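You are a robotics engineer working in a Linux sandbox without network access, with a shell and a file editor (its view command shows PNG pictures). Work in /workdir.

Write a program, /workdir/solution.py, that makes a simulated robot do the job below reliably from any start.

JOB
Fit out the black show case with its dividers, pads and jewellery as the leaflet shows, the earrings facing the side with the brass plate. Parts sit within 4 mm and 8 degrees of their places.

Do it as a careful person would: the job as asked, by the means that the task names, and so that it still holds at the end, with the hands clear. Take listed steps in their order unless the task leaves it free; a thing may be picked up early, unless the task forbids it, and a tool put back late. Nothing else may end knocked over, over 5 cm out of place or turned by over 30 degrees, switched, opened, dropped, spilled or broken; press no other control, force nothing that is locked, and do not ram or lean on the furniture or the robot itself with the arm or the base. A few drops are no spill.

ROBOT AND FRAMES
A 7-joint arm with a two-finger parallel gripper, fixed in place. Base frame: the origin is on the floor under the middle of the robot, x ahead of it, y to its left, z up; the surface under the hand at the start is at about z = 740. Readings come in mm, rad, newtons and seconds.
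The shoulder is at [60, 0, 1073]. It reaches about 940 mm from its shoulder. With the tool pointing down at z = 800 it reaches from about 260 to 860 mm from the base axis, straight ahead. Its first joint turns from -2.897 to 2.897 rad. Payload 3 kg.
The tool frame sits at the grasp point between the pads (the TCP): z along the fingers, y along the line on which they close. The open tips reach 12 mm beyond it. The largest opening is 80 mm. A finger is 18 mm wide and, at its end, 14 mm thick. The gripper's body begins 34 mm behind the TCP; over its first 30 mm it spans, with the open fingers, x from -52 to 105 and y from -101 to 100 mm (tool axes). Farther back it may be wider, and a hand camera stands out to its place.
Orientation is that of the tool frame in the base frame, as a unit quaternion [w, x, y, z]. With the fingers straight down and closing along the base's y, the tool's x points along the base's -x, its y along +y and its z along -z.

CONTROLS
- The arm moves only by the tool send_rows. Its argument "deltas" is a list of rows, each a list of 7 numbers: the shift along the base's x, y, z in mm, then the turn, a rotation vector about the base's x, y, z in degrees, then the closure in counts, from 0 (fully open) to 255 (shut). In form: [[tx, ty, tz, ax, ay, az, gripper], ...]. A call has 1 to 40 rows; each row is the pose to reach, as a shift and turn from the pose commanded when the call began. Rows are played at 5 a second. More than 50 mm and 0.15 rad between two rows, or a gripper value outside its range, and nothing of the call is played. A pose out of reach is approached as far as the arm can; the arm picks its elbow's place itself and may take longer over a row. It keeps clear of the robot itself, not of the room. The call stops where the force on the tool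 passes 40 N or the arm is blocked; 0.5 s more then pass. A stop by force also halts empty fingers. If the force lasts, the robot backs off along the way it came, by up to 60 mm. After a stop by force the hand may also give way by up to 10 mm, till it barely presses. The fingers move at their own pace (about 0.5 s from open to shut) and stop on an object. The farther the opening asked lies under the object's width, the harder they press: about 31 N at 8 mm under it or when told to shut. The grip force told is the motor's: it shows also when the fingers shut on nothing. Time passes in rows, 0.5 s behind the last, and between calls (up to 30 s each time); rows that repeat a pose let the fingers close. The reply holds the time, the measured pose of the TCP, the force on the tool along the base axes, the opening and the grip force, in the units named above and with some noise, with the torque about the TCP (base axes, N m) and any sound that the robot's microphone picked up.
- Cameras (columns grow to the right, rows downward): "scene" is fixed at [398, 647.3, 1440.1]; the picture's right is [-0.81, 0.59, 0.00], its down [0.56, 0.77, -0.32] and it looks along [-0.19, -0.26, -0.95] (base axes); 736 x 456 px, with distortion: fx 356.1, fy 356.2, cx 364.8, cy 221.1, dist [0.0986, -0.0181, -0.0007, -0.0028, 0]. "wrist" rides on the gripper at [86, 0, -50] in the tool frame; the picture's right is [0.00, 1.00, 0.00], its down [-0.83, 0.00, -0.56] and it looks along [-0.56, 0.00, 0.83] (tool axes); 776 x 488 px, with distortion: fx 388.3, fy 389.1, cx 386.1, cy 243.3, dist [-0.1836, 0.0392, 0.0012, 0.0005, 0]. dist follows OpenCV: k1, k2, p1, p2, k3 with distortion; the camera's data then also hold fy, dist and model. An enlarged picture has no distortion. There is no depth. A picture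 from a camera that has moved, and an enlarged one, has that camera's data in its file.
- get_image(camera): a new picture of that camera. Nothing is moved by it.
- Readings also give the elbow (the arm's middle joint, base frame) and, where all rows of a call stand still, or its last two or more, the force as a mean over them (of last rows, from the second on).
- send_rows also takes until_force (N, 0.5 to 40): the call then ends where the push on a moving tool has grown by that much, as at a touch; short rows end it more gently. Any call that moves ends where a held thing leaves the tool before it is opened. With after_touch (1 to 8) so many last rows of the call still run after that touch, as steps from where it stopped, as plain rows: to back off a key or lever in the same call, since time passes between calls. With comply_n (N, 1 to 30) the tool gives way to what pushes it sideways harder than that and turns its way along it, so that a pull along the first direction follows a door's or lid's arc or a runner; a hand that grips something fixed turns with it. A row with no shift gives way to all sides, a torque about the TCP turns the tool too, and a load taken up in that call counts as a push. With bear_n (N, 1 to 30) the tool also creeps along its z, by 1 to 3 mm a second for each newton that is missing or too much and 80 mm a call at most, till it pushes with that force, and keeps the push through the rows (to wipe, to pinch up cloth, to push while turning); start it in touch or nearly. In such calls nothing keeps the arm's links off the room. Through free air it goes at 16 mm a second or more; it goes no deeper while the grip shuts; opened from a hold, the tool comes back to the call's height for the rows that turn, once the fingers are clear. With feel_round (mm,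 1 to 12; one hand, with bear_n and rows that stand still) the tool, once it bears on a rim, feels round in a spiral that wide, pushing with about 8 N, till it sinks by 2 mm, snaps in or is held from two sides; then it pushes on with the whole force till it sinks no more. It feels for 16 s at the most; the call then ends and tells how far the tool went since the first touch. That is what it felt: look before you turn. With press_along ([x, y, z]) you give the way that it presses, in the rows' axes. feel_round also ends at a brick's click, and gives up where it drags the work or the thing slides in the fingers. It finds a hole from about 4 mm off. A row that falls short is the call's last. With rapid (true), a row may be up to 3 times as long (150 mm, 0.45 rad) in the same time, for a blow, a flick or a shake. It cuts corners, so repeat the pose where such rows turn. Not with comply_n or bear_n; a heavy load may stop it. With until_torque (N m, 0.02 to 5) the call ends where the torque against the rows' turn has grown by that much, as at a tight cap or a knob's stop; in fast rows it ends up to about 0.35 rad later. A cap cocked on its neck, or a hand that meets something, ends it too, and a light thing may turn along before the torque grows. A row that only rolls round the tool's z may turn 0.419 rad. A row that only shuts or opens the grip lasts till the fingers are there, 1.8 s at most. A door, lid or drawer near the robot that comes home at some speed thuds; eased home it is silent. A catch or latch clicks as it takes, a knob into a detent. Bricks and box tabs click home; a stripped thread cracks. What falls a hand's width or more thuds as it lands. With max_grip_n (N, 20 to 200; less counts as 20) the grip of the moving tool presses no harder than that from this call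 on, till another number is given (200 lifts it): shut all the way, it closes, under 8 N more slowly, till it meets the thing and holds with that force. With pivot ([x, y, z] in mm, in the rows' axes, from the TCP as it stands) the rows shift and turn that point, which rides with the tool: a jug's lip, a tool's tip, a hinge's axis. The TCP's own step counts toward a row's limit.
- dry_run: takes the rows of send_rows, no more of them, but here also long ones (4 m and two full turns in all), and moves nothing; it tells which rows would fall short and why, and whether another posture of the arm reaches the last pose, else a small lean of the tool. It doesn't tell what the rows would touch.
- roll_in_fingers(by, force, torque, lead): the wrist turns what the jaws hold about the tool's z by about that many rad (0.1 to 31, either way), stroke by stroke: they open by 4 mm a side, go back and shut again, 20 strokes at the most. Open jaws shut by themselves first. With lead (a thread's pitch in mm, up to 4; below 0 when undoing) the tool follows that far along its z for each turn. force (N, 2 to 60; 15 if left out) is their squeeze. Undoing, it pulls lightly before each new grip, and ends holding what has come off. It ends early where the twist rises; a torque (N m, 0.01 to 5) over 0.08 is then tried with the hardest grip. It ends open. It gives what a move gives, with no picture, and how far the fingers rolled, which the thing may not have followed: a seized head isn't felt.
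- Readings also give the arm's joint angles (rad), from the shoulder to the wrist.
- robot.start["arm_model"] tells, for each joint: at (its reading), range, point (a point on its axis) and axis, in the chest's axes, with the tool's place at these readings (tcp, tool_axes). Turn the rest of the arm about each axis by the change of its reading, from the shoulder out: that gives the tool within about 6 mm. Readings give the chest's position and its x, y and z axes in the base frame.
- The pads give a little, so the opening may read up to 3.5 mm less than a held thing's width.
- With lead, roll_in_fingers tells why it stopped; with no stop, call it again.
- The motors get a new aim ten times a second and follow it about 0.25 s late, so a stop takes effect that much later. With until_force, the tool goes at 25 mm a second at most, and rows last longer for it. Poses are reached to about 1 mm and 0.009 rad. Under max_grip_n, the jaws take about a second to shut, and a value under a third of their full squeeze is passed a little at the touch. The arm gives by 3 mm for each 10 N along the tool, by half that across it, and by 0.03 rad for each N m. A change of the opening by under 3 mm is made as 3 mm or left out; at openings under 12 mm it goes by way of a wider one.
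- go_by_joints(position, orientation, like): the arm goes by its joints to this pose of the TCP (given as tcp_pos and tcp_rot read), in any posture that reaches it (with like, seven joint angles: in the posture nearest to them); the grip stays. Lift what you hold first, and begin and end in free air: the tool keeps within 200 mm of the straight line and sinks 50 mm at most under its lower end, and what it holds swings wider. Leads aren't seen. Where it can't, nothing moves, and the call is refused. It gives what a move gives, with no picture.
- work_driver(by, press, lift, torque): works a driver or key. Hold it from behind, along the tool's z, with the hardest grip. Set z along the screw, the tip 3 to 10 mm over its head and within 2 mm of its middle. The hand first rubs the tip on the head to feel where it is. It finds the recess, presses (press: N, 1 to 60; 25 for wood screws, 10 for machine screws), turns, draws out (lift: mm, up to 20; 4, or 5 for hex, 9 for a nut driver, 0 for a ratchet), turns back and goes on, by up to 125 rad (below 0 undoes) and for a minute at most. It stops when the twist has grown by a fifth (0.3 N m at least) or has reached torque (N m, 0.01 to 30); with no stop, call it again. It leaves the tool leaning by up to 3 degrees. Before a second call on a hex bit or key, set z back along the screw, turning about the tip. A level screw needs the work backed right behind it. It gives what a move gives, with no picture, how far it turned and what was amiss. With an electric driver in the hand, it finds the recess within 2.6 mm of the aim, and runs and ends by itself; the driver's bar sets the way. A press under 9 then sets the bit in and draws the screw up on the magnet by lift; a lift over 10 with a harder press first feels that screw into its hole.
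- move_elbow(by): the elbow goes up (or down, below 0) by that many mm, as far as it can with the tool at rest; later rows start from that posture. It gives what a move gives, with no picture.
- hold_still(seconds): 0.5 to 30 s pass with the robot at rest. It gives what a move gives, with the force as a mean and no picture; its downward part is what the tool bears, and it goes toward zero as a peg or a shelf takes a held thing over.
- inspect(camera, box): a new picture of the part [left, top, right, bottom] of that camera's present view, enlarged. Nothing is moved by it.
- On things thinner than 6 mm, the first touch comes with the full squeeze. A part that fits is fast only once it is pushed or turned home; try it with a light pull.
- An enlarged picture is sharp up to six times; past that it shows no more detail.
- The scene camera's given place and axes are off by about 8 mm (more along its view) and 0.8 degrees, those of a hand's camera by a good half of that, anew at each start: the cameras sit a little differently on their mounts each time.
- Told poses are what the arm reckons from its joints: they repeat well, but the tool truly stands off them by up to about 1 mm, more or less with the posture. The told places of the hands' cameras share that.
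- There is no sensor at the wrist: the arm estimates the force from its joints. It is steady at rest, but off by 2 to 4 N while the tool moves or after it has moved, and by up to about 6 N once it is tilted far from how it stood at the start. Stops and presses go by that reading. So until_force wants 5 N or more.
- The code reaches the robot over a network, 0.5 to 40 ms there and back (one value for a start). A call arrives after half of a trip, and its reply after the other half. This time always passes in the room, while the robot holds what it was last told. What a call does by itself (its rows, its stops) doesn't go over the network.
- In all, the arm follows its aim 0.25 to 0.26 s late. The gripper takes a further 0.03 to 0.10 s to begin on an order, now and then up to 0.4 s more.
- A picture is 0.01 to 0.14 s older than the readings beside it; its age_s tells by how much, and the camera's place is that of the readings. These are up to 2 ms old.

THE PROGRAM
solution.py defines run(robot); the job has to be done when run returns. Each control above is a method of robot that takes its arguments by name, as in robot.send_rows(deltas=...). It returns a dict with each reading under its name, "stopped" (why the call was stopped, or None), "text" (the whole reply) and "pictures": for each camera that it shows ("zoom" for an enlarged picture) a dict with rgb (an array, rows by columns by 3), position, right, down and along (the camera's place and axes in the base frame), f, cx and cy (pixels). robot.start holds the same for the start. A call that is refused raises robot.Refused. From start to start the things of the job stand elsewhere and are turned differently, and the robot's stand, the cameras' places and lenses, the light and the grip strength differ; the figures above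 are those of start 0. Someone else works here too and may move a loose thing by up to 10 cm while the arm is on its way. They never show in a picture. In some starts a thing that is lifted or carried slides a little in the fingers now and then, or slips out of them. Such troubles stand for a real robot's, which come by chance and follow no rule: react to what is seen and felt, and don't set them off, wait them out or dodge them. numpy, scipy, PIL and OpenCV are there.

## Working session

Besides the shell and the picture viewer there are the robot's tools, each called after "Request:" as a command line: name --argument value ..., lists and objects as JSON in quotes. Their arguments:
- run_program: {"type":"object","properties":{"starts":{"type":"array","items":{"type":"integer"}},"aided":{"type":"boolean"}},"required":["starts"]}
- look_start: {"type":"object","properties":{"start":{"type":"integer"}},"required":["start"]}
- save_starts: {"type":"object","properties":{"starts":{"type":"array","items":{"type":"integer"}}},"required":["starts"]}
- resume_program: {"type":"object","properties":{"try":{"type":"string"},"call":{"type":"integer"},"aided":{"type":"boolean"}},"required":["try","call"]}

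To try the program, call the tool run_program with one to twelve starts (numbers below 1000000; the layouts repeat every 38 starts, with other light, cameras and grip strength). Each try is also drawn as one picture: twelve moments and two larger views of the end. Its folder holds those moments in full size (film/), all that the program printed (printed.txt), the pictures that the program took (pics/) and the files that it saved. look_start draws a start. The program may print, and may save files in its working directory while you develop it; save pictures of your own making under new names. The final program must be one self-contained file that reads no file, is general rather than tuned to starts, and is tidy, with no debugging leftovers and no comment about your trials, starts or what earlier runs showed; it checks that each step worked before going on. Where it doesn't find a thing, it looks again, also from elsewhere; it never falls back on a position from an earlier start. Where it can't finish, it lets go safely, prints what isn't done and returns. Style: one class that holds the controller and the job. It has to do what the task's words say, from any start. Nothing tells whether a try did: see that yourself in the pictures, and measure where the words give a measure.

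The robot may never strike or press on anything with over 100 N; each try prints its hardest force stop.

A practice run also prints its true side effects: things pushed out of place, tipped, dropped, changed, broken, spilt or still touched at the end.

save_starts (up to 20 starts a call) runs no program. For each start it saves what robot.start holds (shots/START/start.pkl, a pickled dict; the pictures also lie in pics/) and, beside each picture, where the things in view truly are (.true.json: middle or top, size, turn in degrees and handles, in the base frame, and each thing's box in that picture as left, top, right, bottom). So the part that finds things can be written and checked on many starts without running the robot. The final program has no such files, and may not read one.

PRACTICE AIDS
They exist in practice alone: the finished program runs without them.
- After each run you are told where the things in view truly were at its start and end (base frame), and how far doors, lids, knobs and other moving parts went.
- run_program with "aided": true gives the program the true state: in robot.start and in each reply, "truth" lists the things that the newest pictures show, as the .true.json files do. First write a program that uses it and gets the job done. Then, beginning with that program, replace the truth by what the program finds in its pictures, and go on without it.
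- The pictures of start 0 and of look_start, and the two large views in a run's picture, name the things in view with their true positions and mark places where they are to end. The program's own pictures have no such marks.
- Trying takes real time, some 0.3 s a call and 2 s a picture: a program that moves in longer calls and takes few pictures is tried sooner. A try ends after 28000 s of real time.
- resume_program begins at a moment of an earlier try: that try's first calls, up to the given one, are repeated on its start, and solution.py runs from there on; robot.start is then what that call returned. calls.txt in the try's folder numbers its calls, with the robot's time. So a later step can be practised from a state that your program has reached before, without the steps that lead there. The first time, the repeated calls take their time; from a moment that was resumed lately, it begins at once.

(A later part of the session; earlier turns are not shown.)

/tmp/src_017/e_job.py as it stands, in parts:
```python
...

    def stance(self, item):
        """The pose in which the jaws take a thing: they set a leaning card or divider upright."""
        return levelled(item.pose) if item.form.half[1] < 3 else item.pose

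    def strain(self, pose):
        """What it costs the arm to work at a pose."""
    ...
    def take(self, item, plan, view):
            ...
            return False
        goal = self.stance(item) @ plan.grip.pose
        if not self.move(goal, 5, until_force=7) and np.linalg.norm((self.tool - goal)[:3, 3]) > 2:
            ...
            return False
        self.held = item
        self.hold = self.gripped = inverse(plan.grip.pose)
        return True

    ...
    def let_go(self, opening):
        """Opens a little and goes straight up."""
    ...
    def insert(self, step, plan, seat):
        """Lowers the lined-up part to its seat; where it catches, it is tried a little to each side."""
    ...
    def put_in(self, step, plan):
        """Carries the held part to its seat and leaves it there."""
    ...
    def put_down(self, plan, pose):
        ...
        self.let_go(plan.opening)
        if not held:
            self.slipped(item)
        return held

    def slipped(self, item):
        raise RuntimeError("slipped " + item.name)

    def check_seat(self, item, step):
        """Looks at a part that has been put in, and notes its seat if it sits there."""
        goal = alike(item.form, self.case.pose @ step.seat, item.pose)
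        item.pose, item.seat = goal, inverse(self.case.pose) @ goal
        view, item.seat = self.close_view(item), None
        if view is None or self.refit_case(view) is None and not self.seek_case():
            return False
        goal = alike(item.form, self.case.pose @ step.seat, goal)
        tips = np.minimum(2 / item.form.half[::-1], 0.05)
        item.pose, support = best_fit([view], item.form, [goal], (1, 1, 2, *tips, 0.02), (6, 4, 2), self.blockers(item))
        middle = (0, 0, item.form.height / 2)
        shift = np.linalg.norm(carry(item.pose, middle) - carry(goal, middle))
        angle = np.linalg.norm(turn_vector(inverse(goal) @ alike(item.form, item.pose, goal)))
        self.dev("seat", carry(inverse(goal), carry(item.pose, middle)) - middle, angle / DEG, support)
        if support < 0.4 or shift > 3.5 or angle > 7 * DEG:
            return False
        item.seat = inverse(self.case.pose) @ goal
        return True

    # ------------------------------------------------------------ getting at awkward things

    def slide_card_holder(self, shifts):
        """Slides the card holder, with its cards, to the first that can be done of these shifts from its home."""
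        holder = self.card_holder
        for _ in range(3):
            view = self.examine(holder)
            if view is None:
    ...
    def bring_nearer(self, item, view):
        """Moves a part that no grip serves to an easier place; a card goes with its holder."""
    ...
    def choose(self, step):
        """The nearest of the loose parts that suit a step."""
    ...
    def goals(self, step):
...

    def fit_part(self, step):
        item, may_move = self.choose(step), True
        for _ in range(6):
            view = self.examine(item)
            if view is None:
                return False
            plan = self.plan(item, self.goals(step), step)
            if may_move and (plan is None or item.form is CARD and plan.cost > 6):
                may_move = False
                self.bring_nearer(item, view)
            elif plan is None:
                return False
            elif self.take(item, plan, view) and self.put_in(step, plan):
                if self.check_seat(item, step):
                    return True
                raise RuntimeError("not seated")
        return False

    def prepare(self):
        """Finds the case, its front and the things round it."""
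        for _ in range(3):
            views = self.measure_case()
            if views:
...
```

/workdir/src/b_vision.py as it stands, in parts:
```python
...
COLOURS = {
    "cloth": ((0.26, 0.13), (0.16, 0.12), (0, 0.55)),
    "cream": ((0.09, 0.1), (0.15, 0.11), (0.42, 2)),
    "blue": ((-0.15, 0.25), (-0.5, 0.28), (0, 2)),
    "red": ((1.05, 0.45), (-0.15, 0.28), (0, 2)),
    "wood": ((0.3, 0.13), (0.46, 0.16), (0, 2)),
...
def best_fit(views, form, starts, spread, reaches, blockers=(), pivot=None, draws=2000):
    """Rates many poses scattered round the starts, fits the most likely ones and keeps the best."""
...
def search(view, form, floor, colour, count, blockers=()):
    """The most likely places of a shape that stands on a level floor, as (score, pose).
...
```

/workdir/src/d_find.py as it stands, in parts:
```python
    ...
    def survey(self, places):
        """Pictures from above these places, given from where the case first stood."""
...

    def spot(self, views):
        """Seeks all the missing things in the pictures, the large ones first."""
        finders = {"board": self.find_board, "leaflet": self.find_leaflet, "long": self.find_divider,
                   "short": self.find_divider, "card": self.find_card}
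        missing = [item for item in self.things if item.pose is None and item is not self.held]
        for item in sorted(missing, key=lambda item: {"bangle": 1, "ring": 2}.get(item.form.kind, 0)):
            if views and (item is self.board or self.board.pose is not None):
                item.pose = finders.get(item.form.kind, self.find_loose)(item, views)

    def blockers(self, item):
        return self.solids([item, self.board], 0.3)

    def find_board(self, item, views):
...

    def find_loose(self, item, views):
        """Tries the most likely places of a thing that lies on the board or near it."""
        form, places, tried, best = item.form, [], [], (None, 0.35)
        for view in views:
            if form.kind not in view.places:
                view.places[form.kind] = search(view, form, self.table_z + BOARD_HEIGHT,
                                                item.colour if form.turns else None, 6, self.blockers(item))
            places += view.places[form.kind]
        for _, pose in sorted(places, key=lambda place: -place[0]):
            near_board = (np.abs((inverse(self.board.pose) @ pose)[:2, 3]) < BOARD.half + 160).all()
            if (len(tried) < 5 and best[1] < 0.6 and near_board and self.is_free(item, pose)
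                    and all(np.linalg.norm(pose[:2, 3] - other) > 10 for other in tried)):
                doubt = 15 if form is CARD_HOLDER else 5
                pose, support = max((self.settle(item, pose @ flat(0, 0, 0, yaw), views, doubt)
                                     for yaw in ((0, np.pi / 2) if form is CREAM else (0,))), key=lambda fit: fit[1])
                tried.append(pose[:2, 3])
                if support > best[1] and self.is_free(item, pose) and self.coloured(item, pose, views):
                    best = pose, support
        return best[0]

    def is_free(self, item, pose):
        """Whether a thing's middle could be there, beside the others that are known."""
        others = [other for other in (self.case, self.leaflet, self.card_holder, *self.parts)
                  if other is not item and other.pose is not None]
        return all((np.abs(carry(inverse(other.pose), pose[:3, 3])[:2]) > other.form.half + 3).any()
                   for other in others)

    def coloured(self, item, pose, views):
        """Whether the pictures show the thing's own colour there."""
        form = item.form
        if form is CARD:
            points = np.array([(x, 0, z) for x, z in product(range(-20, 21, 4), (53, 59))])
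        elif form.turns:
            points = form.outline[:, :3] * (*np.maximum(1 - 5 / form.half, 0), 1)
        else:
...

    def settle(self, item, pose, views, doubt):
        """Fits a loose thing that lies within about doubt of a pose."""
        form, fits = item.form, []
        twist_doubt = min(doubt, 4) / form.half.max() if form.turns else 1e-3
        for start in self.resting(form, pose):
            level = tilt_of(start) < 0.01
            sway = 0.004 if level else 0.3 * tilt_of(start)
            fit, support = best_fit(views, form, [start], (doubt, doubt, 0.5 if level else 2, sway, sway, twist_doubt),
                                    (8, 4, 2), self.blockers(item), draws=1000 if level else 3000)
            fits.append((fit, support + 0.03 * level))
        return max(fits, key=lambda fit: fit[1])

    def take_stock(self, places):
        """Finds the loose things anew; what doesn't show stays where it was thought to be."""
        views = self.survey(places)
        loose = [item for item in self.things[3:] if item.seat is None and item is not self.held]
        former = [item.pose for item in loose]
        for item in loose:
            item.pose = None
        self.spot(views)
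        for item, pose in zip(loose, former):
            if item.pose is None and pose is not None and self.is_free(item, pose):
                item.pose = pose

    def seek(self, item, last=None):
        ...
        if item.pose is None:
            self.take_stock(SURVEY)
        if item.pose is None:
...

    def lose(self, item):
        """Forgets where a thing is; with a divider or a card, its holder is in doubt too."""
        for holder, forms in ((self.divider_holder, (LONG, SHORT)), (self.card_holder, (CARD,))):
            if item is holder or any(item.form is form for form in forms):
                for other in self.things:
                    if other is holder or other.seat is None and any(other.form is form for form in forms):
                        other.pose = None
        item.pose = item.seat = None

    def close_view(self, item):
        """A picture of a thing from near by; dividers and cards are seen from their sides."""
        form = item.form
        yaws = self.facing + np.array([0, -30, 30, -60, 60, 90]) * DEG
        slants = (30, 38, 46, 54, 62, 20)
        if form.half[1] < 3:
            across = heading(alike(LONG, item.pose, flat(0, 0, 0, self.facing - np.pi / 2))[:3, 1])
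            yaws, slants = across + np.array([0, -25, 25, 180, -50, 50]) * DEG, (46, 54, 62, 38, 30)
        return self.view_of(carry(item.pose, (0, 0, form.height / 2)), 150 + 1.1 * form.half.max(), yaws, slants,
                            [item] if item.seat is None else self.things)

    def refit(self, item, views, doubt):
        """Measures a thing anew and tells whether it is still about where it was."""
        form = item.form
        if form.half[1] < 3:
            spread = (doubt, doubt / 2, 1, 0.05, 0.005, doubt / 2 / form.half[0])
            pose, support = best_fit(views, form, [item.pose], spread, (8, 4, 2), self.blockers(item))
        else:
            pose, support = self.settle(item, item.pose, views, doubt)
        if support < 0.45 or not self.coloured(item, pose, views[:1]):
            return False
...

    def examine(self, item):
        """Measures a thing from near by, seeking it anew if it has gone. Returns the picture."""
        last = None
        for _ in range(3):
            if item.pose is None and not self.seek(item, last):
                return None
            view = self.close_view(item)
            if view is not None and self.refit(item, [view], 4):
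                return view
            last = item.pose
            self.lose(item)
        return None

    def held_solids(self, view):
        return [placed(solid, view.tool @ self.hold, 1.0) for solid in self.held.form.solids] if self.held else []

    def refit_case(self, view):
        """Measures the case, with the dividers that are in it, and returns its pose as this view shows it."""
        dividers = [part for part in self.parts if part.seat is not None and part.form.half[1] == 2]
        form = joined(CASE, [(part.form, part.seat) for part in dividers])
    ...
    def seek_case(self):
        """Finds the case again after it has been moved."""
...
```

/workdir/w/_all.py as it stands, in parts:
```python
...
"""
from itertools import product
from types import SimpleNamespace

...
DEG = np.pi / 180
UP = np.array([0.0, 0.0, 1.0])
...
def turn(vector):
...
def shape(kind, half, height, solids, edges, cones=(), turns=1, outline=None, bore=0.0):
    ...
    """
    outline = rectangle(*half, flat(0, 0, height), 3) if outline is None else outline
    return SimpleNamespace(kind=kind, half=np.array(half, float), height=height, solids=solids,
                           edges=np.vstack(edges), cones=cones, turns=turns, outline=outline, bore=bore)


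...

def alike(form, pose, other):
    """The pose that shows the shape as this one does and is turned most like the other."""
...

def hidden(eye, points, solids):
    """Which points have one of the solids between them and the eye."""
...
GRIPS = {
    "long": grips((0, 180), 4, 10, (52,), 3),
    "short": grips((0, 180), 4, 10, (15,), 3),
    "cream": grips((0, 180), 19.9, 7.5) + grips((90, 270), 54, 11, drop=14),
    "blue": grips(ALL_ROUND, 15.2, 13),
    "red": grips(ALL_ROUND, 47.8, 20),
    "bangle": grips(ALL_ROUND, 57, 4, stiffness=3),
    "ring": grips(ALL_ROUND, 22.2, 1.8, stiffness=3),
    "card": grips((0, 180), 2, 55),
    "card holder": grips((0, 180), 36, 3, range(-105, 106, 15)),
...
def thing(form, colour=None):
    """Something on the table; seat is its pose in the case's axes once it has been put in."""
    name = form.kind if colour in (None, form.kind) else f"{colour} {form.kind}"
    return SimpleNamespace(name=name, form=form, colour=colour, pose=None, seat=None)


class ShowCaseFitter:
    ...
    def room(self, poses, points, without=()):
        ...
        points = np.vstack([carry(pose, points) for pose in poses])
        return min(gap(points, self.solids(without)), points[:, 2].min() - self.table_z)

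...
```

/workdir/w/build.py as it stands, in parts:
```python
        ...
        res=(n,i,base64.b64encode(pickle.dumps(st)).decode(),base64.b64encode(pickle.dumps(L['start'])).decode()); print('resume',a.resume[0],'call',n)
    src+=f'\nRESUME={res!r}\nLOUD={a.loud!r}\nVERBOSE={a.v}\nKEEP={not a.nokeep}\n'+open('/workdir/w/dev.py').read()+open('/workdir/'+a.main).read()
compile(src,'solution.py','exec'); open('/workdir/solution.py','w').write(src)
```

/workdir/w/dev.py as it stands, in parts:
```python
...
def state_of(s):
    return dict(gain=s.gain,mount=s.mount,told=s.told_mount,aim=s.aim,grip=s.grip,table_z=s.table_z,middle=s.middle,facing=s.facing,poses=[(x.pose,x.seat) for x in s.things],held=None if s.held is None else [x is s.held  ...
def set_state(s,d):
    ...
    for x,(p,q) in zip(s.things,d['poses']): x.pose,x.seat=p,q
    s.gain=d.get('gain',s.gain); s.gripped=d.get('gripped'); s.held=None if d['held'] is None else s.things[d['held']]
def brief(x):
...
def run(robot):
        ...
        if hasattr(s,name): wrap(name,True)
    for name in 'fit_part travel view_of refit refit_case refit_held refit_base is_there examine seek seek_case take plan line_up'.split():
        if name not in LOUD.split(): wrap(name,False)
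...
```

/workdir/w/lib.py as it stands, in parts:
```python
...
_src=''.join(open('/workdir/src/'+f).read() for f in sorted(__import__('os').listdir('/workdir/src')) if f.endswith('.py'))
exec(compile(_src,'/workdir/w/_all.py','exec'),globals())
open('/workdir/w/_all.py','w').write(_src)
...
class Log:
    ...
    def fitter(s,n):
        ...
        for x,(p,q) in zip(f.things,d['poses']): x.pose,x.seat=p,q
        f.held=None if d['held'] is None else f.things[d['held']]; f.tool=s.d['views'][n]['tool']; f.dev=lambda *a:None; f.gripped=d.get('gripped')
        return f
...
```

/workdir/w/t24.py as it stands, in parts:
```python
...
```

```bash
cd /workdir; cat w/main_e2.py; ls runs/017_start163; head -c 1500 runs/017_start163/calls.txt; cat runs/017_start165/dev.txt | grep -vE "^      " | head -60 | cut -c1-220
```

```text
def tr(s,key,near=None):
    s.look(); ts=[t for t in s.robot.truth if key in t['name']]
    if near is not None: ts=sorted(ts,key=lambda t:np.linalg.norm(np.array(t['centre'][:2])-near[:2]))
    return ts[0] if ts else None
def fmt(t): return None if t is None else (t['centre'],t['yaw'],t['tilt'],t['foot_top_z'])
def tool_at(Q,d,phi,o,side):
    y=np.cos(phi)*d+np.sin(phi)*UP; z=np.sin(phi)*d-np.cos(phi)*UP
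    return pose_of(Q+o/2*y-12*z,np.c_[np.cross(side*y,z),side*y,z])
def lay(s,item,place,tilt):
    # place: level pose of the standing part; tilt about its x
    p=place@pose_of((0,0,1.0),turn([tilt,0,0]))@inverse(s.hold)
    s.travel(shifted(p,20*UP)); s.move(p,3,until_force=6); s.held=None; s.open_to(78); s.robot.hold_still(seconds=1); s.rise(50); item.pose=None
def scoop(s,key,c,d,w,phi,o,extra,zq=None,end=60*DEG):
    E=c-d*w/2; side=max((1,-1),key=lambda k:-s.strain(tool_at(E,d,phi,o,k)))
    zb=s.table_z+9; s.open_to(o)
    Q=np.array([*(E-4*d)[:2],zb+14*np.sin(phi)+.4 if zq is None else zb+zq])
    s.travel(shifted(tool_at(Q,d,phi,o,side),12*UP))
    if zq is None:
        s.move(shifted(tool_at(Q,d,phi,o,side),-4*UP),1,until_force=5); s.note(s.robot.hold_still(seconds=.5))
        dz=s.tool[2,3]-tool_at(Q,d,phi,o,side)[2,3]; print('  touch dz',dz,s.force); Q[2]+=dz+.5
    s.follow([tool_at(Q,d,phi,o,side)]*2)
    Q=Q+(4.5 if zq is None else 4.5-zq*np.tan(phi))*d; s.move(tool_at(Q,d,phi,o,side),1); print('  pushed',fmt(tr(s,key,c)),s.force,s.tool[2,3]-s.aim[2,3])
    for a,b in ((0,.15),(.15,.4),(.4,.7),(.7,end)):
        s.follow([tool_at(Q+w*((1-np.cos(t))*d+np.sin(t)*UP)+extra*t*d,d,phi,o,side) for t in np.linspace(a,b,9)[1:]])
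        print('  arc %.0f'%(b/DEG),fmt(tr(s,key,c)),s.force)
    for k in np.linspace(o,0,6)[1:]: s.open_to(k)
    print('  shut',s.opening,fmt(tr(s,key,c)))
    if s.opening>.5:
        s.rise(10); t=tr(s,key,c); print('  lifted',s.opening,fmt(t),carry(inverse(s.tool),t['centre']))
        s.move(shifted(s.aim,-10*UP),2,until_force=5)
        # lay it back
        s.move(shifted(s.aim,-d*w*.15),2); 
    s.open_to(78); s.robot.hold_still(seconds=1); s.rise(60)
def free_place(s,r):
    best=max(((x,y) for x in range(-330,331,15) for y in range(-110,0,15)),key=lambda p:gap(carry(s.board.pose,[(*p,12)]),s.solids([s.board])))
    print('place',best,gap(carry(s.board.pose,[(*best,12)]),s.solids([s.board])))
    return s.board.pose@flat(*best,9)

def nudge(s,key,c,d,w,want):
    # push the far edge so that the near edge overhangs by want
    over=-170-carry(inverse(s.board.pose),c-d*w/2)[1]; print('  overhang',over)
    if over<want-1.5:
        Q=np.array([*(c+d*(w/2+4))[:2],s.table_z+9.8]); side=max((1,-1),key=lambda k:-s.strain(tool_at(Q,-d,0,4,k)))
        s.open_to(79); s.travel(shifted(tool_at(Q,-d,0,79,side),10*UP)); s.move(tool_at(Q,-d,0,79,side),2); s.move(tool_at(Q-d*(4+want-over-.5),-d,0,79,side),2); s.move(shifted(s.aim,2*d)); s.rise(40)
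def main(s,first):
    for st,key,w,x,yaw in ((STEPS[14],'teal',64,180,np.pi),(STEPS[13],'black e',64,270,0),(STEPS[1],'short',22,-160,0)):
        place=s.board.pose@flat(x,-170+w-8,9,yaw)
        item=s.choose(st); v=s.examine(item); plan=s.plan(item,[place]); s.take(item,plan,v); s.rise(14,3)
        lay(s,item,place,(14 if yaw==0 else -14)*DEG)
        for phi,o,extra in ((25,50,12),(15,50,12),(15,50,35),(8,70,20)):
            for k in range(2):
                s.view_of(place[:3,3],260,[s.facing],range(22,60,4),s.things); t=tr(s,key,place[:3,3]); print(key,'phi',phi,'extra',extra,fmt(t))
                if t is None: break
                d=s.board.pose[:3,1]; yaw=t['yaw']*DEG; d2=np.array([-np.sin(yaw),np.cos(yaw),0]); d=d2*np.sign(d2@d)
                c=np.array(t['centre'])
                if k==0: nudge(s,key,c,d,w,7)
            if t is None or t['foot_top_z'][0]<746: break
            scoop(s,key,c,d,w,phi*DEG,o,extra*w/64,zq=-9+14*np.sin(phi*DEG)+1.3,end=(75-phi)*DEG)
calls.txt
dev.txt
film
film.png
log.pkl
pics
printed.txt
solution.py
1 0.0 s dry_run
2 2.5 s send_rows
3 3.6 s hold_still
4 3.6 s get_image
5 4.6 s dry_run
6 7.9 s send_rows
7 8.9 s hold_still
8 8.9 s get_image
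9 9.0 s dry_run
10 12.7 s send_rows
11 13.8 s hold_still
12 13.8 s get_image
13 13.8 s dry_run
14 17.5 s send_rows
15 18.5 s hold_still
16 18.6 s get_image
17 18.6 s dry_run
18 22.1 s send_rows
19 23.1 s hold_still
20 23.1 s get_image
21 23.2 s dry_run
22 29.3 s send_rows
23 30.3 s hold_still
24 30.4 s get_image
25 30.4 s dry_run
26 32.7 s send_rows
27 33.7 s hold_still
28 33.8 s get_image
29 33.8 s dry_run
30 37.5 s send_rows
31 38.5 s hold_still
32 38.5 s get_image
33 68.5 s dry_run
34 71.2 s send_rows
35 72.2 s hold_still
36 72.2 s get_image
37 72.8 s dry_run
38 73.9 s send_rows
39 77.5 s send_rows
40 78.5 s hold_still
41 78.5 s get_image
42 81.1 s send_rows
43 82.0 s send_rows
44 83.5 s send_rows
45 85.5 s send_rows
46 86.5 s hold_still
47 86.5 s get_image
48 88.9 s send_rows
49 89.9 s hold_still
50 89.9 s get_image
51 93.9 s send_rows
52 95.2 s send_rows
53 96.3 s send_rows
54 97.6 s send_rows
55 98.7 s send_rows
56 100.2 s send_rows
57 101.1 s send_rows
58 102.6 s send_rows
59 102.6 s dry_run
60 106.2 s send_rows
61 107.2 s hold_still
62 107.2 s get_image
63 107.7 s dry_run
64 109.7 s send_rows
65 110.7 s hold_still
66 110.7 s get_image
67 111.3 s dry_run
68 114.9 s send_rows
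69 115.9 s hold_still
70 115.9 s get_image
71 118.5 s send_rows
72 119.4 s send_rows
73 121.0 s send_rows
74 124.5 s send_rows
75 125.5 s hold_still
76 125.5prepare True []
== step 0 long/pale wood call 34 t 40 real 199
   examine pale wood long -> view8 long:0.98  v8
   plan pale wood long long/pale wood -> plan(c0.7 lean 0/0 yaw 135/135 open 16)   v8
   take pale wood long plan(c0.7 lean 0/0 yaw 135/135 open 16) -> True long:0.97 open 3.4 v9
   line_up long/pale wood P(0.0 0.0 0.0 y180.00 t0.0) -> P(606.9 393.8 754.6 y-45.22 t0.1) case:0.96 case:0.96 long:0.95 long:0.95 case:0.96 case:0.96  v13
   ! call 59 stopped in row 17: touch F [-0.8, -1.4, 1.2] open 3.4 at [644.2, 357.1, 776.5] 
   insert long/pale wood plan(c0.7 lean 0/0 yaw 135/135 open 16) -> True  F [-0.8 -1.4  1.2] v13
   check_seat pale wood long long/pale wood -> True case:0.94 case:0.94 long:0.97  v14
== step 1 short/pale wood call 65 t 109 real 269
   examine pale wood short -> view15 shor:0.99  v15
   dry would fall short: row 7, 8 (row 7: joint 7 at its end (1 is at the shoulder); short by 7.0 mm and 0.349 rad; another posture of the arm reaches the last pose)
   dry would fall short: row 11, 12 (row 11: joint 7 at its end (1 is at the shoulder); short by 2.0 mm and 0.367 rad; another posture of the arm reaches the last pose)
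   plan pale wood short short/pale wood -> plan(c1.9 lean 0/0 yaw 135/45 open 16)   v15
   take pale wood short plan(c1.9 lean 0/0 yaw 135/45 open 16) -> True shor:0.97 open 3.4 v16
   line_up short/pale wood P(0.0 0.0 0.0 y0.00 t0.0) -> P(578.2 423.1 755.0 y44.67 t0.1) case:0.86 case:0.86 shor:0.97 shor:0.97 case:0.85 case:0.85  v18
   ! call 85 stopped in row 27: touch F [-0.7, -0.3, 1.1] open 3.4 at [568.3, 412.5, 777.2] 
   insert short/pale wood plan(c1.9 lean 0/0 yaw 135/45 open 16) -> True  F [-0.7 -0.3  1.1] v18
   check_seat pale wood short short/pale wood -> True case:0.87 case:0.87 shor:0.99  v19
== step 2 short/pale wood call 91 t 144 real 307
   examine pale wood short -> view20 shor:0.98  v20
   plan pale wood short short/pale wood -> plan(c1.1 lean 0/0 yaw 135/45 open 16)   v20
   take pale wood short plan(c1.1 lean 0/0 yaw 135/45 open 16) -> True shor:0.88 open 3.4 v21
   line_up short/pale wood P(0.0 0.0 0.0 y-0.00 t0.0) -> P(634.8 366.2 754.9 y44.65 t0.1) case:0.90 case:0.90 shor:0.96 shor:0.96 case:0.89 case:0.89  v25
   ! call 115 stopped in row 26: touch F [0.7, -0.7, 0.4] open 3.4 at [624.2, 355.4, 777.3] 
   insert short/pale wood plan(c1.1 lean 0/0 yaw 135/45 open 16) -> True  F [ 0.7 -0.7  0.4] v25
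   check_seat pale wood short short/pale wood -> True case:0.89 case:0.89 shor:0.98  v26
== step 3 cream/cream call 121 t 187 real 350
   examine cream -> view27 crea:0.92  v27
   plan cream cream/cream -> plan(c0.5 lean 0/0 yaw 172/135 open 32)   v27
   take cream plan(c0.5 lean 0/0 yaw 172/135 open 32) -> True crea:0.90 open 19.5 v28
   line_up cream/cream P(0.0 0.0 0.0 y180.00 t0.0) -> P(579.1 479.4 754.6 y-45.31 t0.2) case:0.89 case:0.89 crea:0.83 crea:0.83 case:0.91 case:0.91  v31
   ! call 143 stopped in row 18: touch F [-0.8, -1.4, 1.5] open 19.5 at [579.0, 479.2, 774.0] 
   insert cream/cream plan(c0.5 lean 0/0 yaw 172/135 open 32) -> True  F [-0.8 -1.4  1.5] v31
   check_seat cream cream/cream -> True case:0.89 case:0.89 crea:0.79  v32
== step 4 cream/cream call 149 t 227 real 398
   examine cream -> view33 crea:0.85  v33
   plan cream cream/cream -> plan(c0.3 lean 0/0 yaw 135/135 open 32)   v33
   take cream plan(c0.3 lean 0/0 yaw 135/135 open 32) -> True crea:0.86 open 19.5 v34
   line_up cream/cream P(0.0 0.0 0.0 y180.00 t0.0) -> P(635.1 422.6 754.6 y-45.24 t0.0) case:0.92 case:0.92 crea:0.80 crea:0.80 case:0.91 case:0.91  v37
   ! call 170 stopped in row 18: touch F [-0.9, -0.6, 0.8] open 19.5 at [635.2, 422.5, 773.8] 
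   insert cream/cream plan(c0.3 lean 0/0 yaw 135/135 open 32) -> True  F [-0.9 -0.6  0.8] v37
   check_seat cream cream/cream -> True case:0.93 case:0.93 crea:0.88  v38
== step 5 cream/cream call 176 t 263 real 442
   examine cream -> view39 crea:0.90 crea:0.90  v39
   plan cream cream/cream -> None   v39
   dry would fall short: row 5, 6, 7 (row 5: joint 7 at its end (1 is at the shoulder); short by 0.0 mm and 0.157 rad; another posture of the arm reaches the last pose)
   dry would fall short: row 5, 6, 7, 11 (row 5: joint 7 at its end (1 is at the shoulder); short by 0.0 mm and 0.157 rad; another posture of the arm reaches the last pose)
   dry would fall short: row 5, 6, 7 (row 5: joint 7 at its end (1 is at the shoulder); short by 0.0 mm and 0.157 rad; another posture of the arm reaches the last pose)
   dry would fall short: row 5, 6, 7, 8, 9 (row 5: joint 7 at its end (1 is at the shoulder); short by 0.0 mm and 0.157 rad; another posture of the arm reaches the last pose)
   dry would fall short: row 5, 6, 7 (row 5: joint 7 at its end (1 is at the shoulder); short by 0.0 mm and 0.157 rad; another posture of the arm reaches the last pose)
   dry would fall short: row 5, 6, 7 (row 5: joint 7 at its end (1 is at the shoulder); short by 0.0 mm and 0.157 rad; another posture of the arm reaches the last pose)
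   dry would fall short: row 5, 6, 7, 11 (row 5: joint 7 at its end (1 is at the shoulder); short by 0.0 mm and 0.157 rad; another posture of the arm reaches the last pose)
   plan cream -> None   v39
   bring_nearer cream view39 -> False   v39
   examine cream -> view40 crea:0.91 crea:0.91  v40
   plan cream cream/cream -> None   v40
   fit_part cream/cream -> False crea:0.90 crea:0.90 crea:0.91 crea:0.91  v40
== step 6 blue/blue call 191 t 271 real 463
   examine blue -> view41 blue:0.87  v41
```

```bash
cd /workdir; cp -r src /tmp/src_019; cat > /tmp/e1.py <<'EOF'
import sys; sys.path.insert(0,'/workdir/w')
from ed import *
# ---- geometry
sub('a','from itertools import product\n','from heapq import heapify, heappop, heappush\nfrom itertools import product\n')
sub('a','''    outline = rectangle(*half, flat(0, 0, height), 3) if outline is None else outline
    return SimpleNamespace(kind=kind, half=np.array(half, float), height=height, solids=solids,
                           edges=np.vstack(edges), cones=cones, turns=turns, outline=outline, bore=bore)''',
'''    outline = rectangle(*half, flat(0, 0, height), 3) if outline is None else outline
    return SimpleNamespace(kind=kind, half=np.array(half, float), height=height, middle=UP * height / 2,
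                           thin=half[1] < 3, solids=solids, edges=np.vstack(edges), cones=cones, turns=turns,
                           outline=outline, bore=bore)''')
sub('a','''def alike(form, pose, other):''','''def laid_flat(form):
    """The slab that a thin shape makes when it lies, and the shape's pose in the slab's axes."""
    slab = slab_shape("lying " + form.kind, form.half[0], form.height / 2, 2 * form.half[1])
    return slab, pose_of((0, -form.height / 2, form.half[1]), turn([-np.pi / 2, 0, 0]))


def alike(form, pose, other):''')
sub('a','''def hidden(eye, points, solids):''','''def floor_under(points, solids):
    """The height at which points that come straight down first meet one of the solids."""
    heights = [-np.inf]
    for solid in solids:
        roof = solid[solid[:, 2] > 0.1]
        tops = ((roof[:, 3] - points[:, :2] @ roof[:, :2].T) / roof[:, 2]).min(1)
        heights += list(tops[(np.c_[points[:, :2], tops - 0.1] @ solid[:, :3].T <= solid[:, 3]).all(1)])
    return max(heights)


def hidden(eye, points, solids):''')
method('a','grips','''
def grips(yaws, width, tips, offsets=(0,), stiffness=1.0, drop=0.0, slack=0.0, skews=(0,), cost=0.0):
    """Ways to hold a shape: poses of the tool in its axes, with the fingertips down to a height.

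    With a skew the jaws come down askew and turn the thing as they shut.
    """
    found = []
    for yaw, offset, lean, skew in product(yaws, offsets, LEANS, np.array(skews) * DEG):
        axes = tool_axes(yaw * DEG, lean)
        touch = carry(flat(0, 0, 0, yaw * DEG), (-offset, 0, tips + 4 * np.cos(lean) + 9 * abs(np.sin(lean))))
        pose = pose_of(touch - 8 * axes[:, 2], axes)
        found.append(SimpleNamespace(pose=pose, approach=flat(0, 0, 0, skew) @ pose, width=width, drop=drop,
                                     span=(width + 18 * abs(np.sin(skew))) / np.cos(skew) + slack,
                                     cost=cost + stiffness * (lean / (16 * DEG)) ** 2 + drop / 3 + 30 * abs(skew)))
    return found
''')
sub('a','''    "long": grips((0, 180), 4, 10, (52,), 3),
    "short": grips((0, 180), 4, 10, (15,), 3),
    "cream": grips((0, 180), 19.9, 7.5) + grips((90, 270), 54, 11, drop=14),''',
'''    "long": grips((0, 180), 4, 10, (52,), 3) + grips((0, 180), 4, 12, (25, 52, 80), 3, cost=6),
    "short": grips((0, 180), 4, 10, (15,), 3) + grips((0, 180), 4, 12, (-15, 15), 3, cost=6),
    "cream": grips((0, 180), 19.9, 7.5, skews=(0, 20, -20)) + grips((90, 270), 54, 11, drop=14),''')
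sub('a','''    "bangle": grips(ALL_ROUND, 57, 4, stiffness=3),
    "ring": grips(ALL_ROUND, 22.2, 1.8, stiffness=3),
    "card": grips((0, 180), 2, 55),''','''    "bangle": grips(ALL_ROUND, 57, 4, stiffness=3) + grips(ALL_ROUND, 57, 7, stiffness=3, cost=8),
    "ring": grips(ALL_ROUND, 22.2, 1.8, stiffness=3) + grips(ALL_ROUND, 22.2, 4, stiffness=3, cost=8),
    "card": grips((0, 180), 2, 55, slack=8),''')
# ---- arm
sub('c','''    """Something on the table; seat is its pose in the case's axes once it has been put in."""''',
'''    """Something on the table; seat is its pose in the case's axes once it has been put in.

    A thing that has gone astray may lie anyhow; last is the point where it was last known to be.
    """''')
sub('c','pose=None, seat=None)','pose=None, seat=None, astray=False, last=None)')
sub('c','''        return min(gap(points, self.solids(without)), points[:, 2].min() - self.table_z)''',
'''        # Little is known of the room beyond the ends of the board, so the hand keeps out of it.
        beyond = 0 if self.board.pose is None else np.abs(carry(inverse(self.board.pose), points)[:, 0]).max()
        return min(gap(points, self.solids(without)), points[:, 2].min() - self.table_z, BOARD.half[0] + 140 - beyond)''')
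# ---- finding
method('d','spot','''
    def spot(self, views):
        """Seeks all the missing things in the pictures, the large ones first and strays last."""
        finders = {"board": self.find_board, "leaflet": self.find_leaflet, "long": self.find_divider,
                   "short": self.find_divider, "card": self.find_card}
        missing = [item for item in self.things if item.pose is None and item is not self.held]
        for item in sorted(missing, key=lambda item: (item.astray, {"bangle": 1, "ring": 2}.get(item.form.kind, 0))):
            if views and (item is self.board or self.board.pose is not None):
                item.pose = finders.get(item.form.kind, self.find_loose)(item, views)
                if item.pose is None and item.astray and item.form.thin:
                    item.pose = self.find_loose(item, views)
''')
method('d','find_loose','''
    def find_loose(self, item, views):
        """Tries the most likely places of a thing on the board or near it; a stray may lie higher up."""
        form, within = laid_flat(item.form) if item.form.thin else (item.form, np.eye(4))
        colour, places, tried, best = item.colour if form.turns else None, [], [], (None, 0.35)
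        for view, floor in product(views, BOARD_HEIGHT + np.array((0, 14, 30) if item.astray else (0,))):
            key = form.kind, colour, floor
            if key not in view.places:
                view.places[key] = search(view, form, self.table_z + floor, colour, 6, self.blockers(item))
            places += view.places[key]
        for _, pose in sorted(places, key=lambda place: -place[0]):
            near_board = (np.abs((inverse(self.board.pose) @ pose)[:2, 3]) < BOARD.half + 160).all()
            if (len(tried) < 5 + 5 * item.astray and best[1] < 0.6 and near_board and self.is_free(item, pose @ within)
                    and all(np.linalg.norm(pose[:3, 3] - other) > 10 for other in tried)):
                doubt = 15 if form is CARD_HOLDER else 8 if item.astray else 5
                tried.append(pose[:3, 3])
                pose, support = max((self.settle(item, pose @ flat(0, 0, 0, yaw) @ within, views, doubt)
                                     for yaw in ((0, np.pi / 2) if form is CREAM else (0,))), key=lambda fit: fit[1])
                if support > best[1] and self.is_free(item, pose) and self.coloured(item, pose, views):
                    best = pose, support
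        return best[0]
''')
method('d','is_free','''
    def is_free(self, item, pose):
        """Whether a thing could be there: beside the others or, if it is a stray, on top of them."""
        middle = carry(pose, item.form.middle)
        others = [other for other in (self.case, self.leaflet, self.card_holder, *self.parts)
                  if other is not item and other.pose is not None]
        if item.astray:
            return gap(middle[None], self.solids([item, self.board])) > -1 and all(
                np.linalg.norm(middle - carry(other.pose, other.form.middle)) > 8
                for other in others if other.form is item.form)
        return all((np.abs(carry(inverse(other.pose), middle) - other.form.middle)
                    > (*other.form.half + 3, other.form.height / 2 + 30)).any() for other in others)
''')
sub('d','''        elif form.turns:
            points = form.outline[:, :3] * (*np.maximum(1 - 5 / form.half, 0), 1)''','''        elif form.turns:
            points = form.outline[:, :3] * (*np.maximum(1 - 5 / form.half, 0), 0.75 if form.thin else 1)''')
method('d','resting','''
    def resting(self, item, pose):
        """The ways a thing may lie near a pose: on the board, on the table, aslant on the step between
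        the two or, if it is a stray, on top of something."""
        form, board = item.form, self.board.pose
        middle, yaw = carry(pose, form.middle), heading(pose[:3, 0])
        local = carry(inverse(board), middle)[:2]
        axis = (np.abs(local) - BOARD.half).argmax()
        beyond, outward = abs(local[axis]) - BOARD.half[axis], board[:3, axis] * np.sign(local[axis])
        radius = np.abs(outward @ turn(UP * yaw))[:2] @ form.half if form.turns else form.half[0]
        ways = [(BOARD_HEIGHT, 0.0)] * int(beyond < 8) + [(0.0, 0.0)] * int(beyond > radius - 8)
        if -8 < beyond < radius + 10:
            ways += [(BOARD_HEIGHT / k, np.arcsin(BOARD_HEIGHT / (k * radius))) for k in (1.25, 1.7)]
        if item.astray:
            under = floor_under(carry(pose, 0.8 * form.outline[:, :3]), self.solids([item, self.board]))
            ways += [(under - self.table_z, 0.0)] * int(under > self.table_z)
        poses = []
        for height, slope in ways:
            axes = turn(np.cross(UP, outward) * slope) @ turn(UP * yaw)
            poses.append(pose_of((*(middle - axes @ form.middle)[:2], self.table_z + height), axes))
        return poses
''')
method('d','settle','''
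    def settle(self, item, pose, views, doubt):
        """Fits a thing that lies within about doubt of a pose; the plainer way to lie is preferred."""
        form, blockers, fits = item.form, self.blockers(item), []

        def attempt(start, spread, draws, favour):
            fit, support = best_fit(views, form, [start], spread, (8, 4, 2), blockers, draws=draws)
            fits.append((fit, support + favour))

        if item.astray:
            levers = np.maximum(np.roll((*form.half, form.height / 2), 1), np.roll((*form.half, form.height / 2), 2))
            sways = np.minimum(1.5 * doubt / levers, 0.45) * (1, 1, 1 if form.turns else 1e-3)
            attempt(pose, (doubt, doubt, doubt, *sways), int(2500 * doubt), -0.05)
            pose = fits[0][0] if fits[0][1] > 0.45 else pose
        if form.thin:
            attempt(pose, (doubt, doubt / 2, 1, 0.05, 0.005, doubt / 2 / form.half[0]), 2000, 0.0)
        for start in [] if form.thin else self.resting(item, pose):
            spin, sway = min(doubt, 4) / form.half.max() if form.turns else 1e-3, 0.3 * tilt_of(start)
            if sway < 0.004:
                attempt(start, (doubt, doubt, 0.5, 0.004, 0.004, spin), 1000, 0.03)
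            else:
                attempt(start, (doubt, doubt, 2, sway, sway, spin), 3000, 0.0)
        return max(fits, key=lambda fit: fit[1])
''')
method('d','take_stock','''
    def take_stock(self):
        """Finds the loose things anew; what doesn't show stays where it was thought to be."""
        views = self.survey(SURVEY)
        loose = [item for item in self.things[3:] if item.seat is None and item is not self.held]
        former = [item.pose for item in loose]
        for item in loose:
            item.pose = None
        self.spot(views)
        for item, pose in zip(loose, former):
            if item.pose is None and pose is not None and self.is_free(item, pose):
                item.pose = pose
''')
method('d','seek','''
    def look_round(self, point):
        """Seeks what is missing in pictures of a point from two sides."""
        target = (*point[:2], self.table_z + 20)
        views = [self.view_of(target, 330, self.facing + np.array(yaws) * DEG, range(22, 60, 6), self.things)
                 for yaws in ((-40, -20, -60), (40, 60, 20, 90))]
        self.spot([view for view in views if view is not None])
''')
method('d','lose','''
    def lose(self, item):
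        """Forgets where a thing is; with a divider or a card, its holder is in doubt too."""
        if item.pose is not None:
            item.last = carry(item.pose, item.form.middle)
        for holder, forms in ((self.divider_holder, (LONG, SHORT)), (self.card_holder, (CARD,))):
            if item is holder or any(item.form is form for form in forms):
                for other in self.things:
                    if other is holder or other.seat is None and any(other.form is form for form in forms):
                        other.pose = None
        item.pose, item.seat, item.astray = None, None, item is not self.card_holder
''')
sub('d','''        if form.half[1] < 3:
            across =''','''        if form.thin and tilt_of(item.pose) < 45 * DEG:
            across =''')
sub('d','''        return self.view_of(carry(item.pose, (0, 0, form.height / 2)), 150 + 1.1 * form.half.max(), yaws, slants,
                            [item] if item.seat is None else self.things)''','''        return self.view_of(carry(item.pose, form.middle), 150 + 1.1 * form.half.max(), yaws + side, slants,
                            [item] if item.seat is None and not item.astray else self.things)''')
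sub('d','def close_view(self, item):','def close_view(self, item, side=0.0):')
method('d','refit','''
    def refit(self, item, views, doubt):
        """Measures a thing anew and tells whether it is still about where it was."""
        pose, support = self.settle(item, item.pose, views, doubt)
        if support < 0.45 or not self.coloured(item, pose, views[:1]):
            return False
        item.pose = pose
        return True
''')
method('d','examine','''
    def examine(self, item):
        """Measures a thing from near by and returns the picture.

        If it has gone, it is sought where it last was, then all over the board, then round the board.
        """
        for search_for_it in (lambda: None, lambda: item.last is None or self.look_round(item.last),
                              self.take_stock, lambda: self.spot(self.survey(WIDER_SURVEY)), self.take_stock):
            search_for_it()
            if item.pose is not None:
                view = self.close_view(item)
                if view is not None and self.refit(item, [view], 4):
                    return view
            self.lose(item)
        return None
''')
sub('d','part.seat is not None and part.form.half[1] == 2]','part.seat is not None and part.form.height == DIVIDER_HEIGHT]')
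# ---- job
method('e','stance','''
    def stance(self, item):
        """The pose in which the jaws take a thing: they set a card or divider upright if it leans a little."""
        return levelled(item.pose) if item.form.thin and tilt_of(item.pose) < 10 * DEG else item.pose
''')
method('e','plan','''
    def plan(self, item, goals, step=None, along=(), ways=None):
        """The best grip that serves both where a thing is and at one of the goals.

        With a step, the goals are its seat in the case. along names what moves with the thing.
        """
        known, refused, stance, queue = {}, set(), self.stance(item), []

        def key(pose):
            return (np.round(pose, 3) + 0.0).tobytes()

        def rated(rate, pose, *more):
            entry = rate.__name__, key(pose), more[:1]
            if entry not in known:
                known[entry] = rate(pose, *more)
            return known[entry]

        def widest(pose, span, plays, without):
            return min((rated(self.squeeze, pose, span + 2 * play, without) + rank / 2, span + 2 * play)
                       for rank, play in enumerate(plays))

        for grip, goal in product(ways or GRIPS[item.form.kind], goals):
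            drop = max(step.drop, grip.drop) if step else 0.0
            take, put = stance @ grip.approach, shifted(goal, drop * UP) @ grip.pose
            cost = grip.cost + rated(self.strain, take) + rated(self.strain, put) + 0.1 * (2 - take[:3, 0] @ put[:3, 0])
            if cost < np.inf:
                queue.append((cost, len(queue),
                              SimpleNamespace(grip=grip, goal=goal, drop=drop, take=take, put=put, opening=None)))
        heapify(queue)
        while queue and len(refused) < 20:
            cost, number, plan = heappop(queue)
            if key(plan.take) in refused or key(plan.put) in refused:
                continue
            if plan.opening is None:
                extra, plan.opening = widest(plan.take, plan.grip.span, (6, 3.5), [item])
                if extra < np.inf:
                    more, plan.release = widest(plan.put, plan.grip.span, (6, 2.5), [item, *along])
                    plan.cost = cost + extra + more
                    if plan.cost < np.inf:
                        heappush(queue, (plan.cost, number, plan))
                continue
            high_take, high_put = shifted(plan.take, 70 * UP), shifted(plan.put, 70 * UP)
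            if self.reaches(high_take, plan.take, high_take, high_put, plan.put):
                return plan
            refused.add(key(plan.put if self.reaches(high_take, plan.take) else plan.take))
        return None
''')
sub('e','goal = self.stance(item) @ plan.grip.pose','goal = self.stance(item) @ plan.grip.approach')
sub('e','self.take_stock(SURVEY)','self.take_stock()')
sub('e','''        self.held = item
        self.hold =''','''        self.held, item.astray = item, False
        self.hold =''')
sub('e','''        if not held:
            self.slipped(item)
        return held

    def slipped(self, item):
        raise RuntimeError("slipped " + item.name)
''','''        if not held:
            self.lose(item)
        return held
''')
method('e','check_seat','''
    def check_seat(self, item, step):
        """Looks at a part that has been put in, from more sides while in doubt, and notes its seat."""
        form, views = item.form, []
        seat = alike(form, step.seat, inverse(self.case.pose) @ item.pose)
        tips = np.minimum(2 / form.half[::-1], 0.05)
        for side in np.array([0, 30, -30]) * DEG:
            item.pose, item.seat = self.case.pose @ seat, seat
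            view, item.seat = self.close_view(item, side), None
            if view is None or self.refit_case(view) is None and not self.seek_case():
                continue
            views, goal = [view, *views], self.case.pose @ seat
            (item.pose, support), off = (
                best_fit(views, form, [goal], (doubt, doubt, doubt, *tips, 0.02), (6, 4, 2), self.blockers(item))
                for doubt in (0.8, 3))
            if off[1] > support + 0.05:
                item.pose, support = off
            shift = np.linalg.norm(carry(item.pose, form.middle) - carry(goal, form.middle))
            angle = np.linalg.norm(turn_vector(inverse(goal) @ alike(form, item.pose, goal)))
            self.dev("seat", carry(inverse(goal), carry(item.pose, form.middle)) - form.middle, angle / DEG, support)
            if support > 0.5 and shift < 3.2 and angle < 7 * DEG:
                item.pose, item.seat, item.astray = goal, seat, False
                return True
        item.astray = True
        return False
''')
method('e','fit_part','''
    def fit_part(self, step):
        item, may_move = self.choose(step), True
        for _ in range(10):
            view = self.examine(item)
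            if view is None:
                return False
            astray_by = np.linalg.norm((self.case.pose @ step.seat - item.pose)[:3, 3])
            if astray_by < 6 and self.check_seat(item, step):
                return True
            plan = self.plan(item, self.goals(step), step)
            if may_move and (plan is None or item.form is CARD and plan.cost > 6 and not item.astray):
                may_move = False
                self.bring_nearer(item, view)
            elif plan is None:
                return False
            elif self.take(item, plan, view):
                may_move = True
                if self.put_in(step, plan) and self.check_seat(item, step):
                    return True
        return False
''')
EOF
python /tmp/e1.py
sed -i 's/form\.half\[1\] < 3/form.thin/' src/d_find.py src/e_job.py
grep -n "half\[1\]\|height / 2)" src/*.py
cat > w/main_d.py <<'EOF'
# drop tests: lets go of parts on purpose, early in the carry, to practise the recovery
def main(s,first):
    rng=np.random.default_rng(int(abs(s.tool[0,3]*7+s.mount[0,3]*1000+s.robot.start['pictures']['wrist']['f']*1000))%100000 if SEED is None else SEED)
    st=SimpleNamespace(left=None,done=set(),on=False)
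    follow=s.follow; put_in=s.put_in
    def fol(poses,**o):
        if st.on and st.left is not None and s.held is not None:
            d=np.cumsum(np.linalg.norm(np.diff([s.aim[:3,3]]+[p[:3,3] for p in poses],axis=0),axis=1))
            if d[-1]>st.left and np.searchsorted(d,st.left)<38:
                k=int(np.searchsorted(d,st.left)); part=poses[:k+2]; rows=s.rows(part)
                for r in rows[k:]: r[6]=int(np.clip(255*(1-(s.opening+9)/80),0,255))
                s.note(s.robot.send_rows(deltas=rows)); s.aim=s.tool; st.left=None
                print('DROP',s.held.name,'at',s.tool[:3,3]); st.item=s.held
                s.note(s.robot.send_rows(deltas=s.rows([s.aim]*2))); return False
            st.left-=d[-1]
        return follow(poses,**o)
    def pin(step,plan):
        i=[x is step for x in STEPS].index(True)
        st.on=True
        if i not in st.done and step.form.kind in KINDS and rng.random()<KINDS[step.form.kind]: st.left=rng.uniform(10,DROP_RANGE)
        st.done.add(i)
        r=put_in(step,plan); st.on=False; st.left=None; return r
    s.follow=fol; s.put_in=pin
    ex=s.examine
    def examine(item):
        was=item.astray; v=ex(item)
        if was or item.astray:
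            key={'red':'drum'}.get(item.form.kind,item.form.kind)
            ts=[t for t in s.robot.truth or [] if key in t['name'].replace('earring','') and (item.form.turns in (2,4) or item.colour in t['name'])]
            c=carry(item.pose,item.form.middle) if item.pose is not None else item.last
            t=min(ts,key=lambda t:np.linalg.norm(c-t['centre'])) if ts else None
            print('  STRAY',item.name,'found' if v else 'MISSING',c,'tilt %.0f'%(tilt_of(item.pose)/DEG if v else -1),'board',carry(inverse(s.board.pose),c).round(),'truth',t and (t['centre'],t['yaw'],t['tilt']))
        return v
    s.examine=examine
    if first is None: print('prepare',s.prepare(),[x.name for x in s.things if x.pose is None])
    for step in STEPS[first or 0:LAST]:
        if step.seat[2,3]>CASE_FLOOR and not any(p.seat is not None and p.form.half[0]==PAD_HALF and np.hypot(*(p.seat-step.seat)[:2,3])<10 for p in s.parts): continue
        if not s.fit_part(step):
            say('FAILED',step.form.kind,step.colour); print('FAILED',step.form.kind,step.colour)
            if s.held: s.let_go(40)
            for p in s.parts:
                if p.astray and p.seat is None: p.astray=False; p.colour='gone'; p.pose=p.pose if p.pose is not None else flat(0,-2000,0)
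    if s.holder_home is not None: say('home',s.slide_card_holder([np.zeros(3)]))
    s.survey(SURVEY[:1])
COLOURS['gone']=((9,.1),(9,.1),(2,3))
SEED=None; DROP_RANGE=260; LAST=16
KINDS={'cream':1,'blue':1,'red':1,'bangle':1,'ring':1,'card':1}
EOF
python - <<'EOF'
import re
p='/workdir/w/dev.py'; s=open(p).read()
s=s.replace("poses=[(x.pose,x.seat) for x in s.things],","poses=[(x.pose,x.seat) for x in s.things],astray=[(x.astray,x.last) for x in s.things],")
s=s.replace("    s.gain=d.get('gain',s.gain);","    for x,(p,q) in zip(s.things,d.get('astray',[])): x.astray,x.last=p,q\n    s.gain=d.get('gain',s.gain);")
s=s.replace("examine seek seek_case","examine seek_case")
open(p,'w').write(s)
p='/workdir/w/lib.py'; s=open(p).read()
s=s.replace("        f.held=None if d['held']","        for x,(p,q) in zip(f.things,d.get('astray',[])): x.astray,x.last=p,q\n        f.held=None if d['held']")
open(p,'w').write(s)
EOF
export OMP_NUM_THREADS=1; (python w/t13.py 13 0 5 &  python w/t13.py 11 21 30; wait); python w/t24.py 017_start165 017_start173 2>&1 | tail
```

```text
src/a_geometry.py:155:                           thin=half[1] < 3, solids=solids, edges=np.vstack(edges), cones=cones, turns=turns,
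src/a_geometry.py:268:    slab = slab_shape("lying " + form.kind, form.half[0], form.height / 2, 2 * form.half[1])
src/a_geometry.py:269:    return slab, pose_of((0, -form.height / 2, form.half[1]), turn([-np.pi / 2, 0, 0]))
src/b_vision.py:122:    pivot = pose @ flat(0, 0, form.height / 2) if pivot is None else pivot
src/b_vision.py:147:        about, rating = start @ flat(0, 0, form.height / 2) if pivot is None else pivot, np.zeros(draws)
src/d_find.py:104:        pose = self.board.pose @ flat(0, BOARD.half[1] + 140, 0)
src/d_find.py:218:            levers = np.maximum(np.roll((*form.half, form.height / 2), 1), np.roll((*form.half, form.height / 2), 2))
  (no truth for red )
017_start165  [gold ring [0.5 1.4 1. ] y-0.0 t0/0] [teal card [1.1 1.5 0.7] y-0.5 t4/5] [pink card [1.8 1.1 1.8] y-1.5 t4/5]
017_start173  [black card [ 1.3 -0.9  1.5] y-0.6 t5/5] [teal card [ 1.5 -0.8 -0.7] y-0.8 t4/5]Traceback (most recent call last):
  File "/workdir/w/t13.py", line 4, in <module>
    f=world(i); o=''; t0=time.time()
  File "/workdir/w/world.py", line 16, in world
    ws=f.resting(it.form,p); p=min(ws,key=lambda w:abs(tilt_of(w)/DEG-t['tilt']))
  File "/workdir/w/_all.py", line 1058, in resting
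    form, board = item.form, self.board.pose
                  ^^^^^^^^^
AttributeError: 'types.SimpleNamespace' object has no attribute 'form'
Traceback (most recent call last):
  File "/workdir/w/t13.py", line 4, in <module>
    f=world(i); o=''; t0=time.time()
  File "/workdir/w/world.py", line 16, in world
    ws=f.resting(it.form,p); p=min(ws,key=lambda w:abs(tilt_of(w)/DEG-t['tilt']))
  File "/workdir/w/_all.py", line 1058, in resting
    form, board = item.form, self.board.pose
                  ^^^^^^^^^
AttributeError: 'types.SimpleNamespace' object has no attribute 'form'
```

```bash
cd /workdir; sed -i 's/f.resting(it.form,p)/f.resting(it,p)/' w/world.py; sed -i 's/pivot = pose @ flat(0, 0, form.height \/ 2) if/pivot = pose @ pose_of(form.middle) if/; s/start @ flat(0, 0, form.height \/ 2) if pivot/start @ pose_of(form.middle) if pivot/' src/b_vision.py
export OMP_NUM_THREADS=1; (python w/t13.py 13 0 5 &  python w/t13.py 11 21 30; wait); python w/build.py --main w/main_d.py --loud "examine plan take check_seat bring_nearer" -v 2
```

```text
  (no truth for red )
13 case r674  [cream NONE r803 t9] [silver ring c6 r426 17/16] [pink card c21 r852 40/40] 5s
  (no truth for red )
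11 case r681  [gold ring c6 r434 17/16] [silver ring c15 r834 24/24] [teal card c17 r836 32/32] [pink card NONE r884 t0] 5s
  (no truth for red )
21 case r515  4s
  (no truth for red )
0 case r676  [cream c7 r758 8/8] [silver ring c7 r436 8/8] [teal card c4 r812 16/16] [pink card NONE r856 t0] 7s
  (no truth for red )
30 case r522  [cream c11 r704 19/24] 5s
  (no truth for red )
5 case r581  [cream c5 r686 16/16] 4s
```

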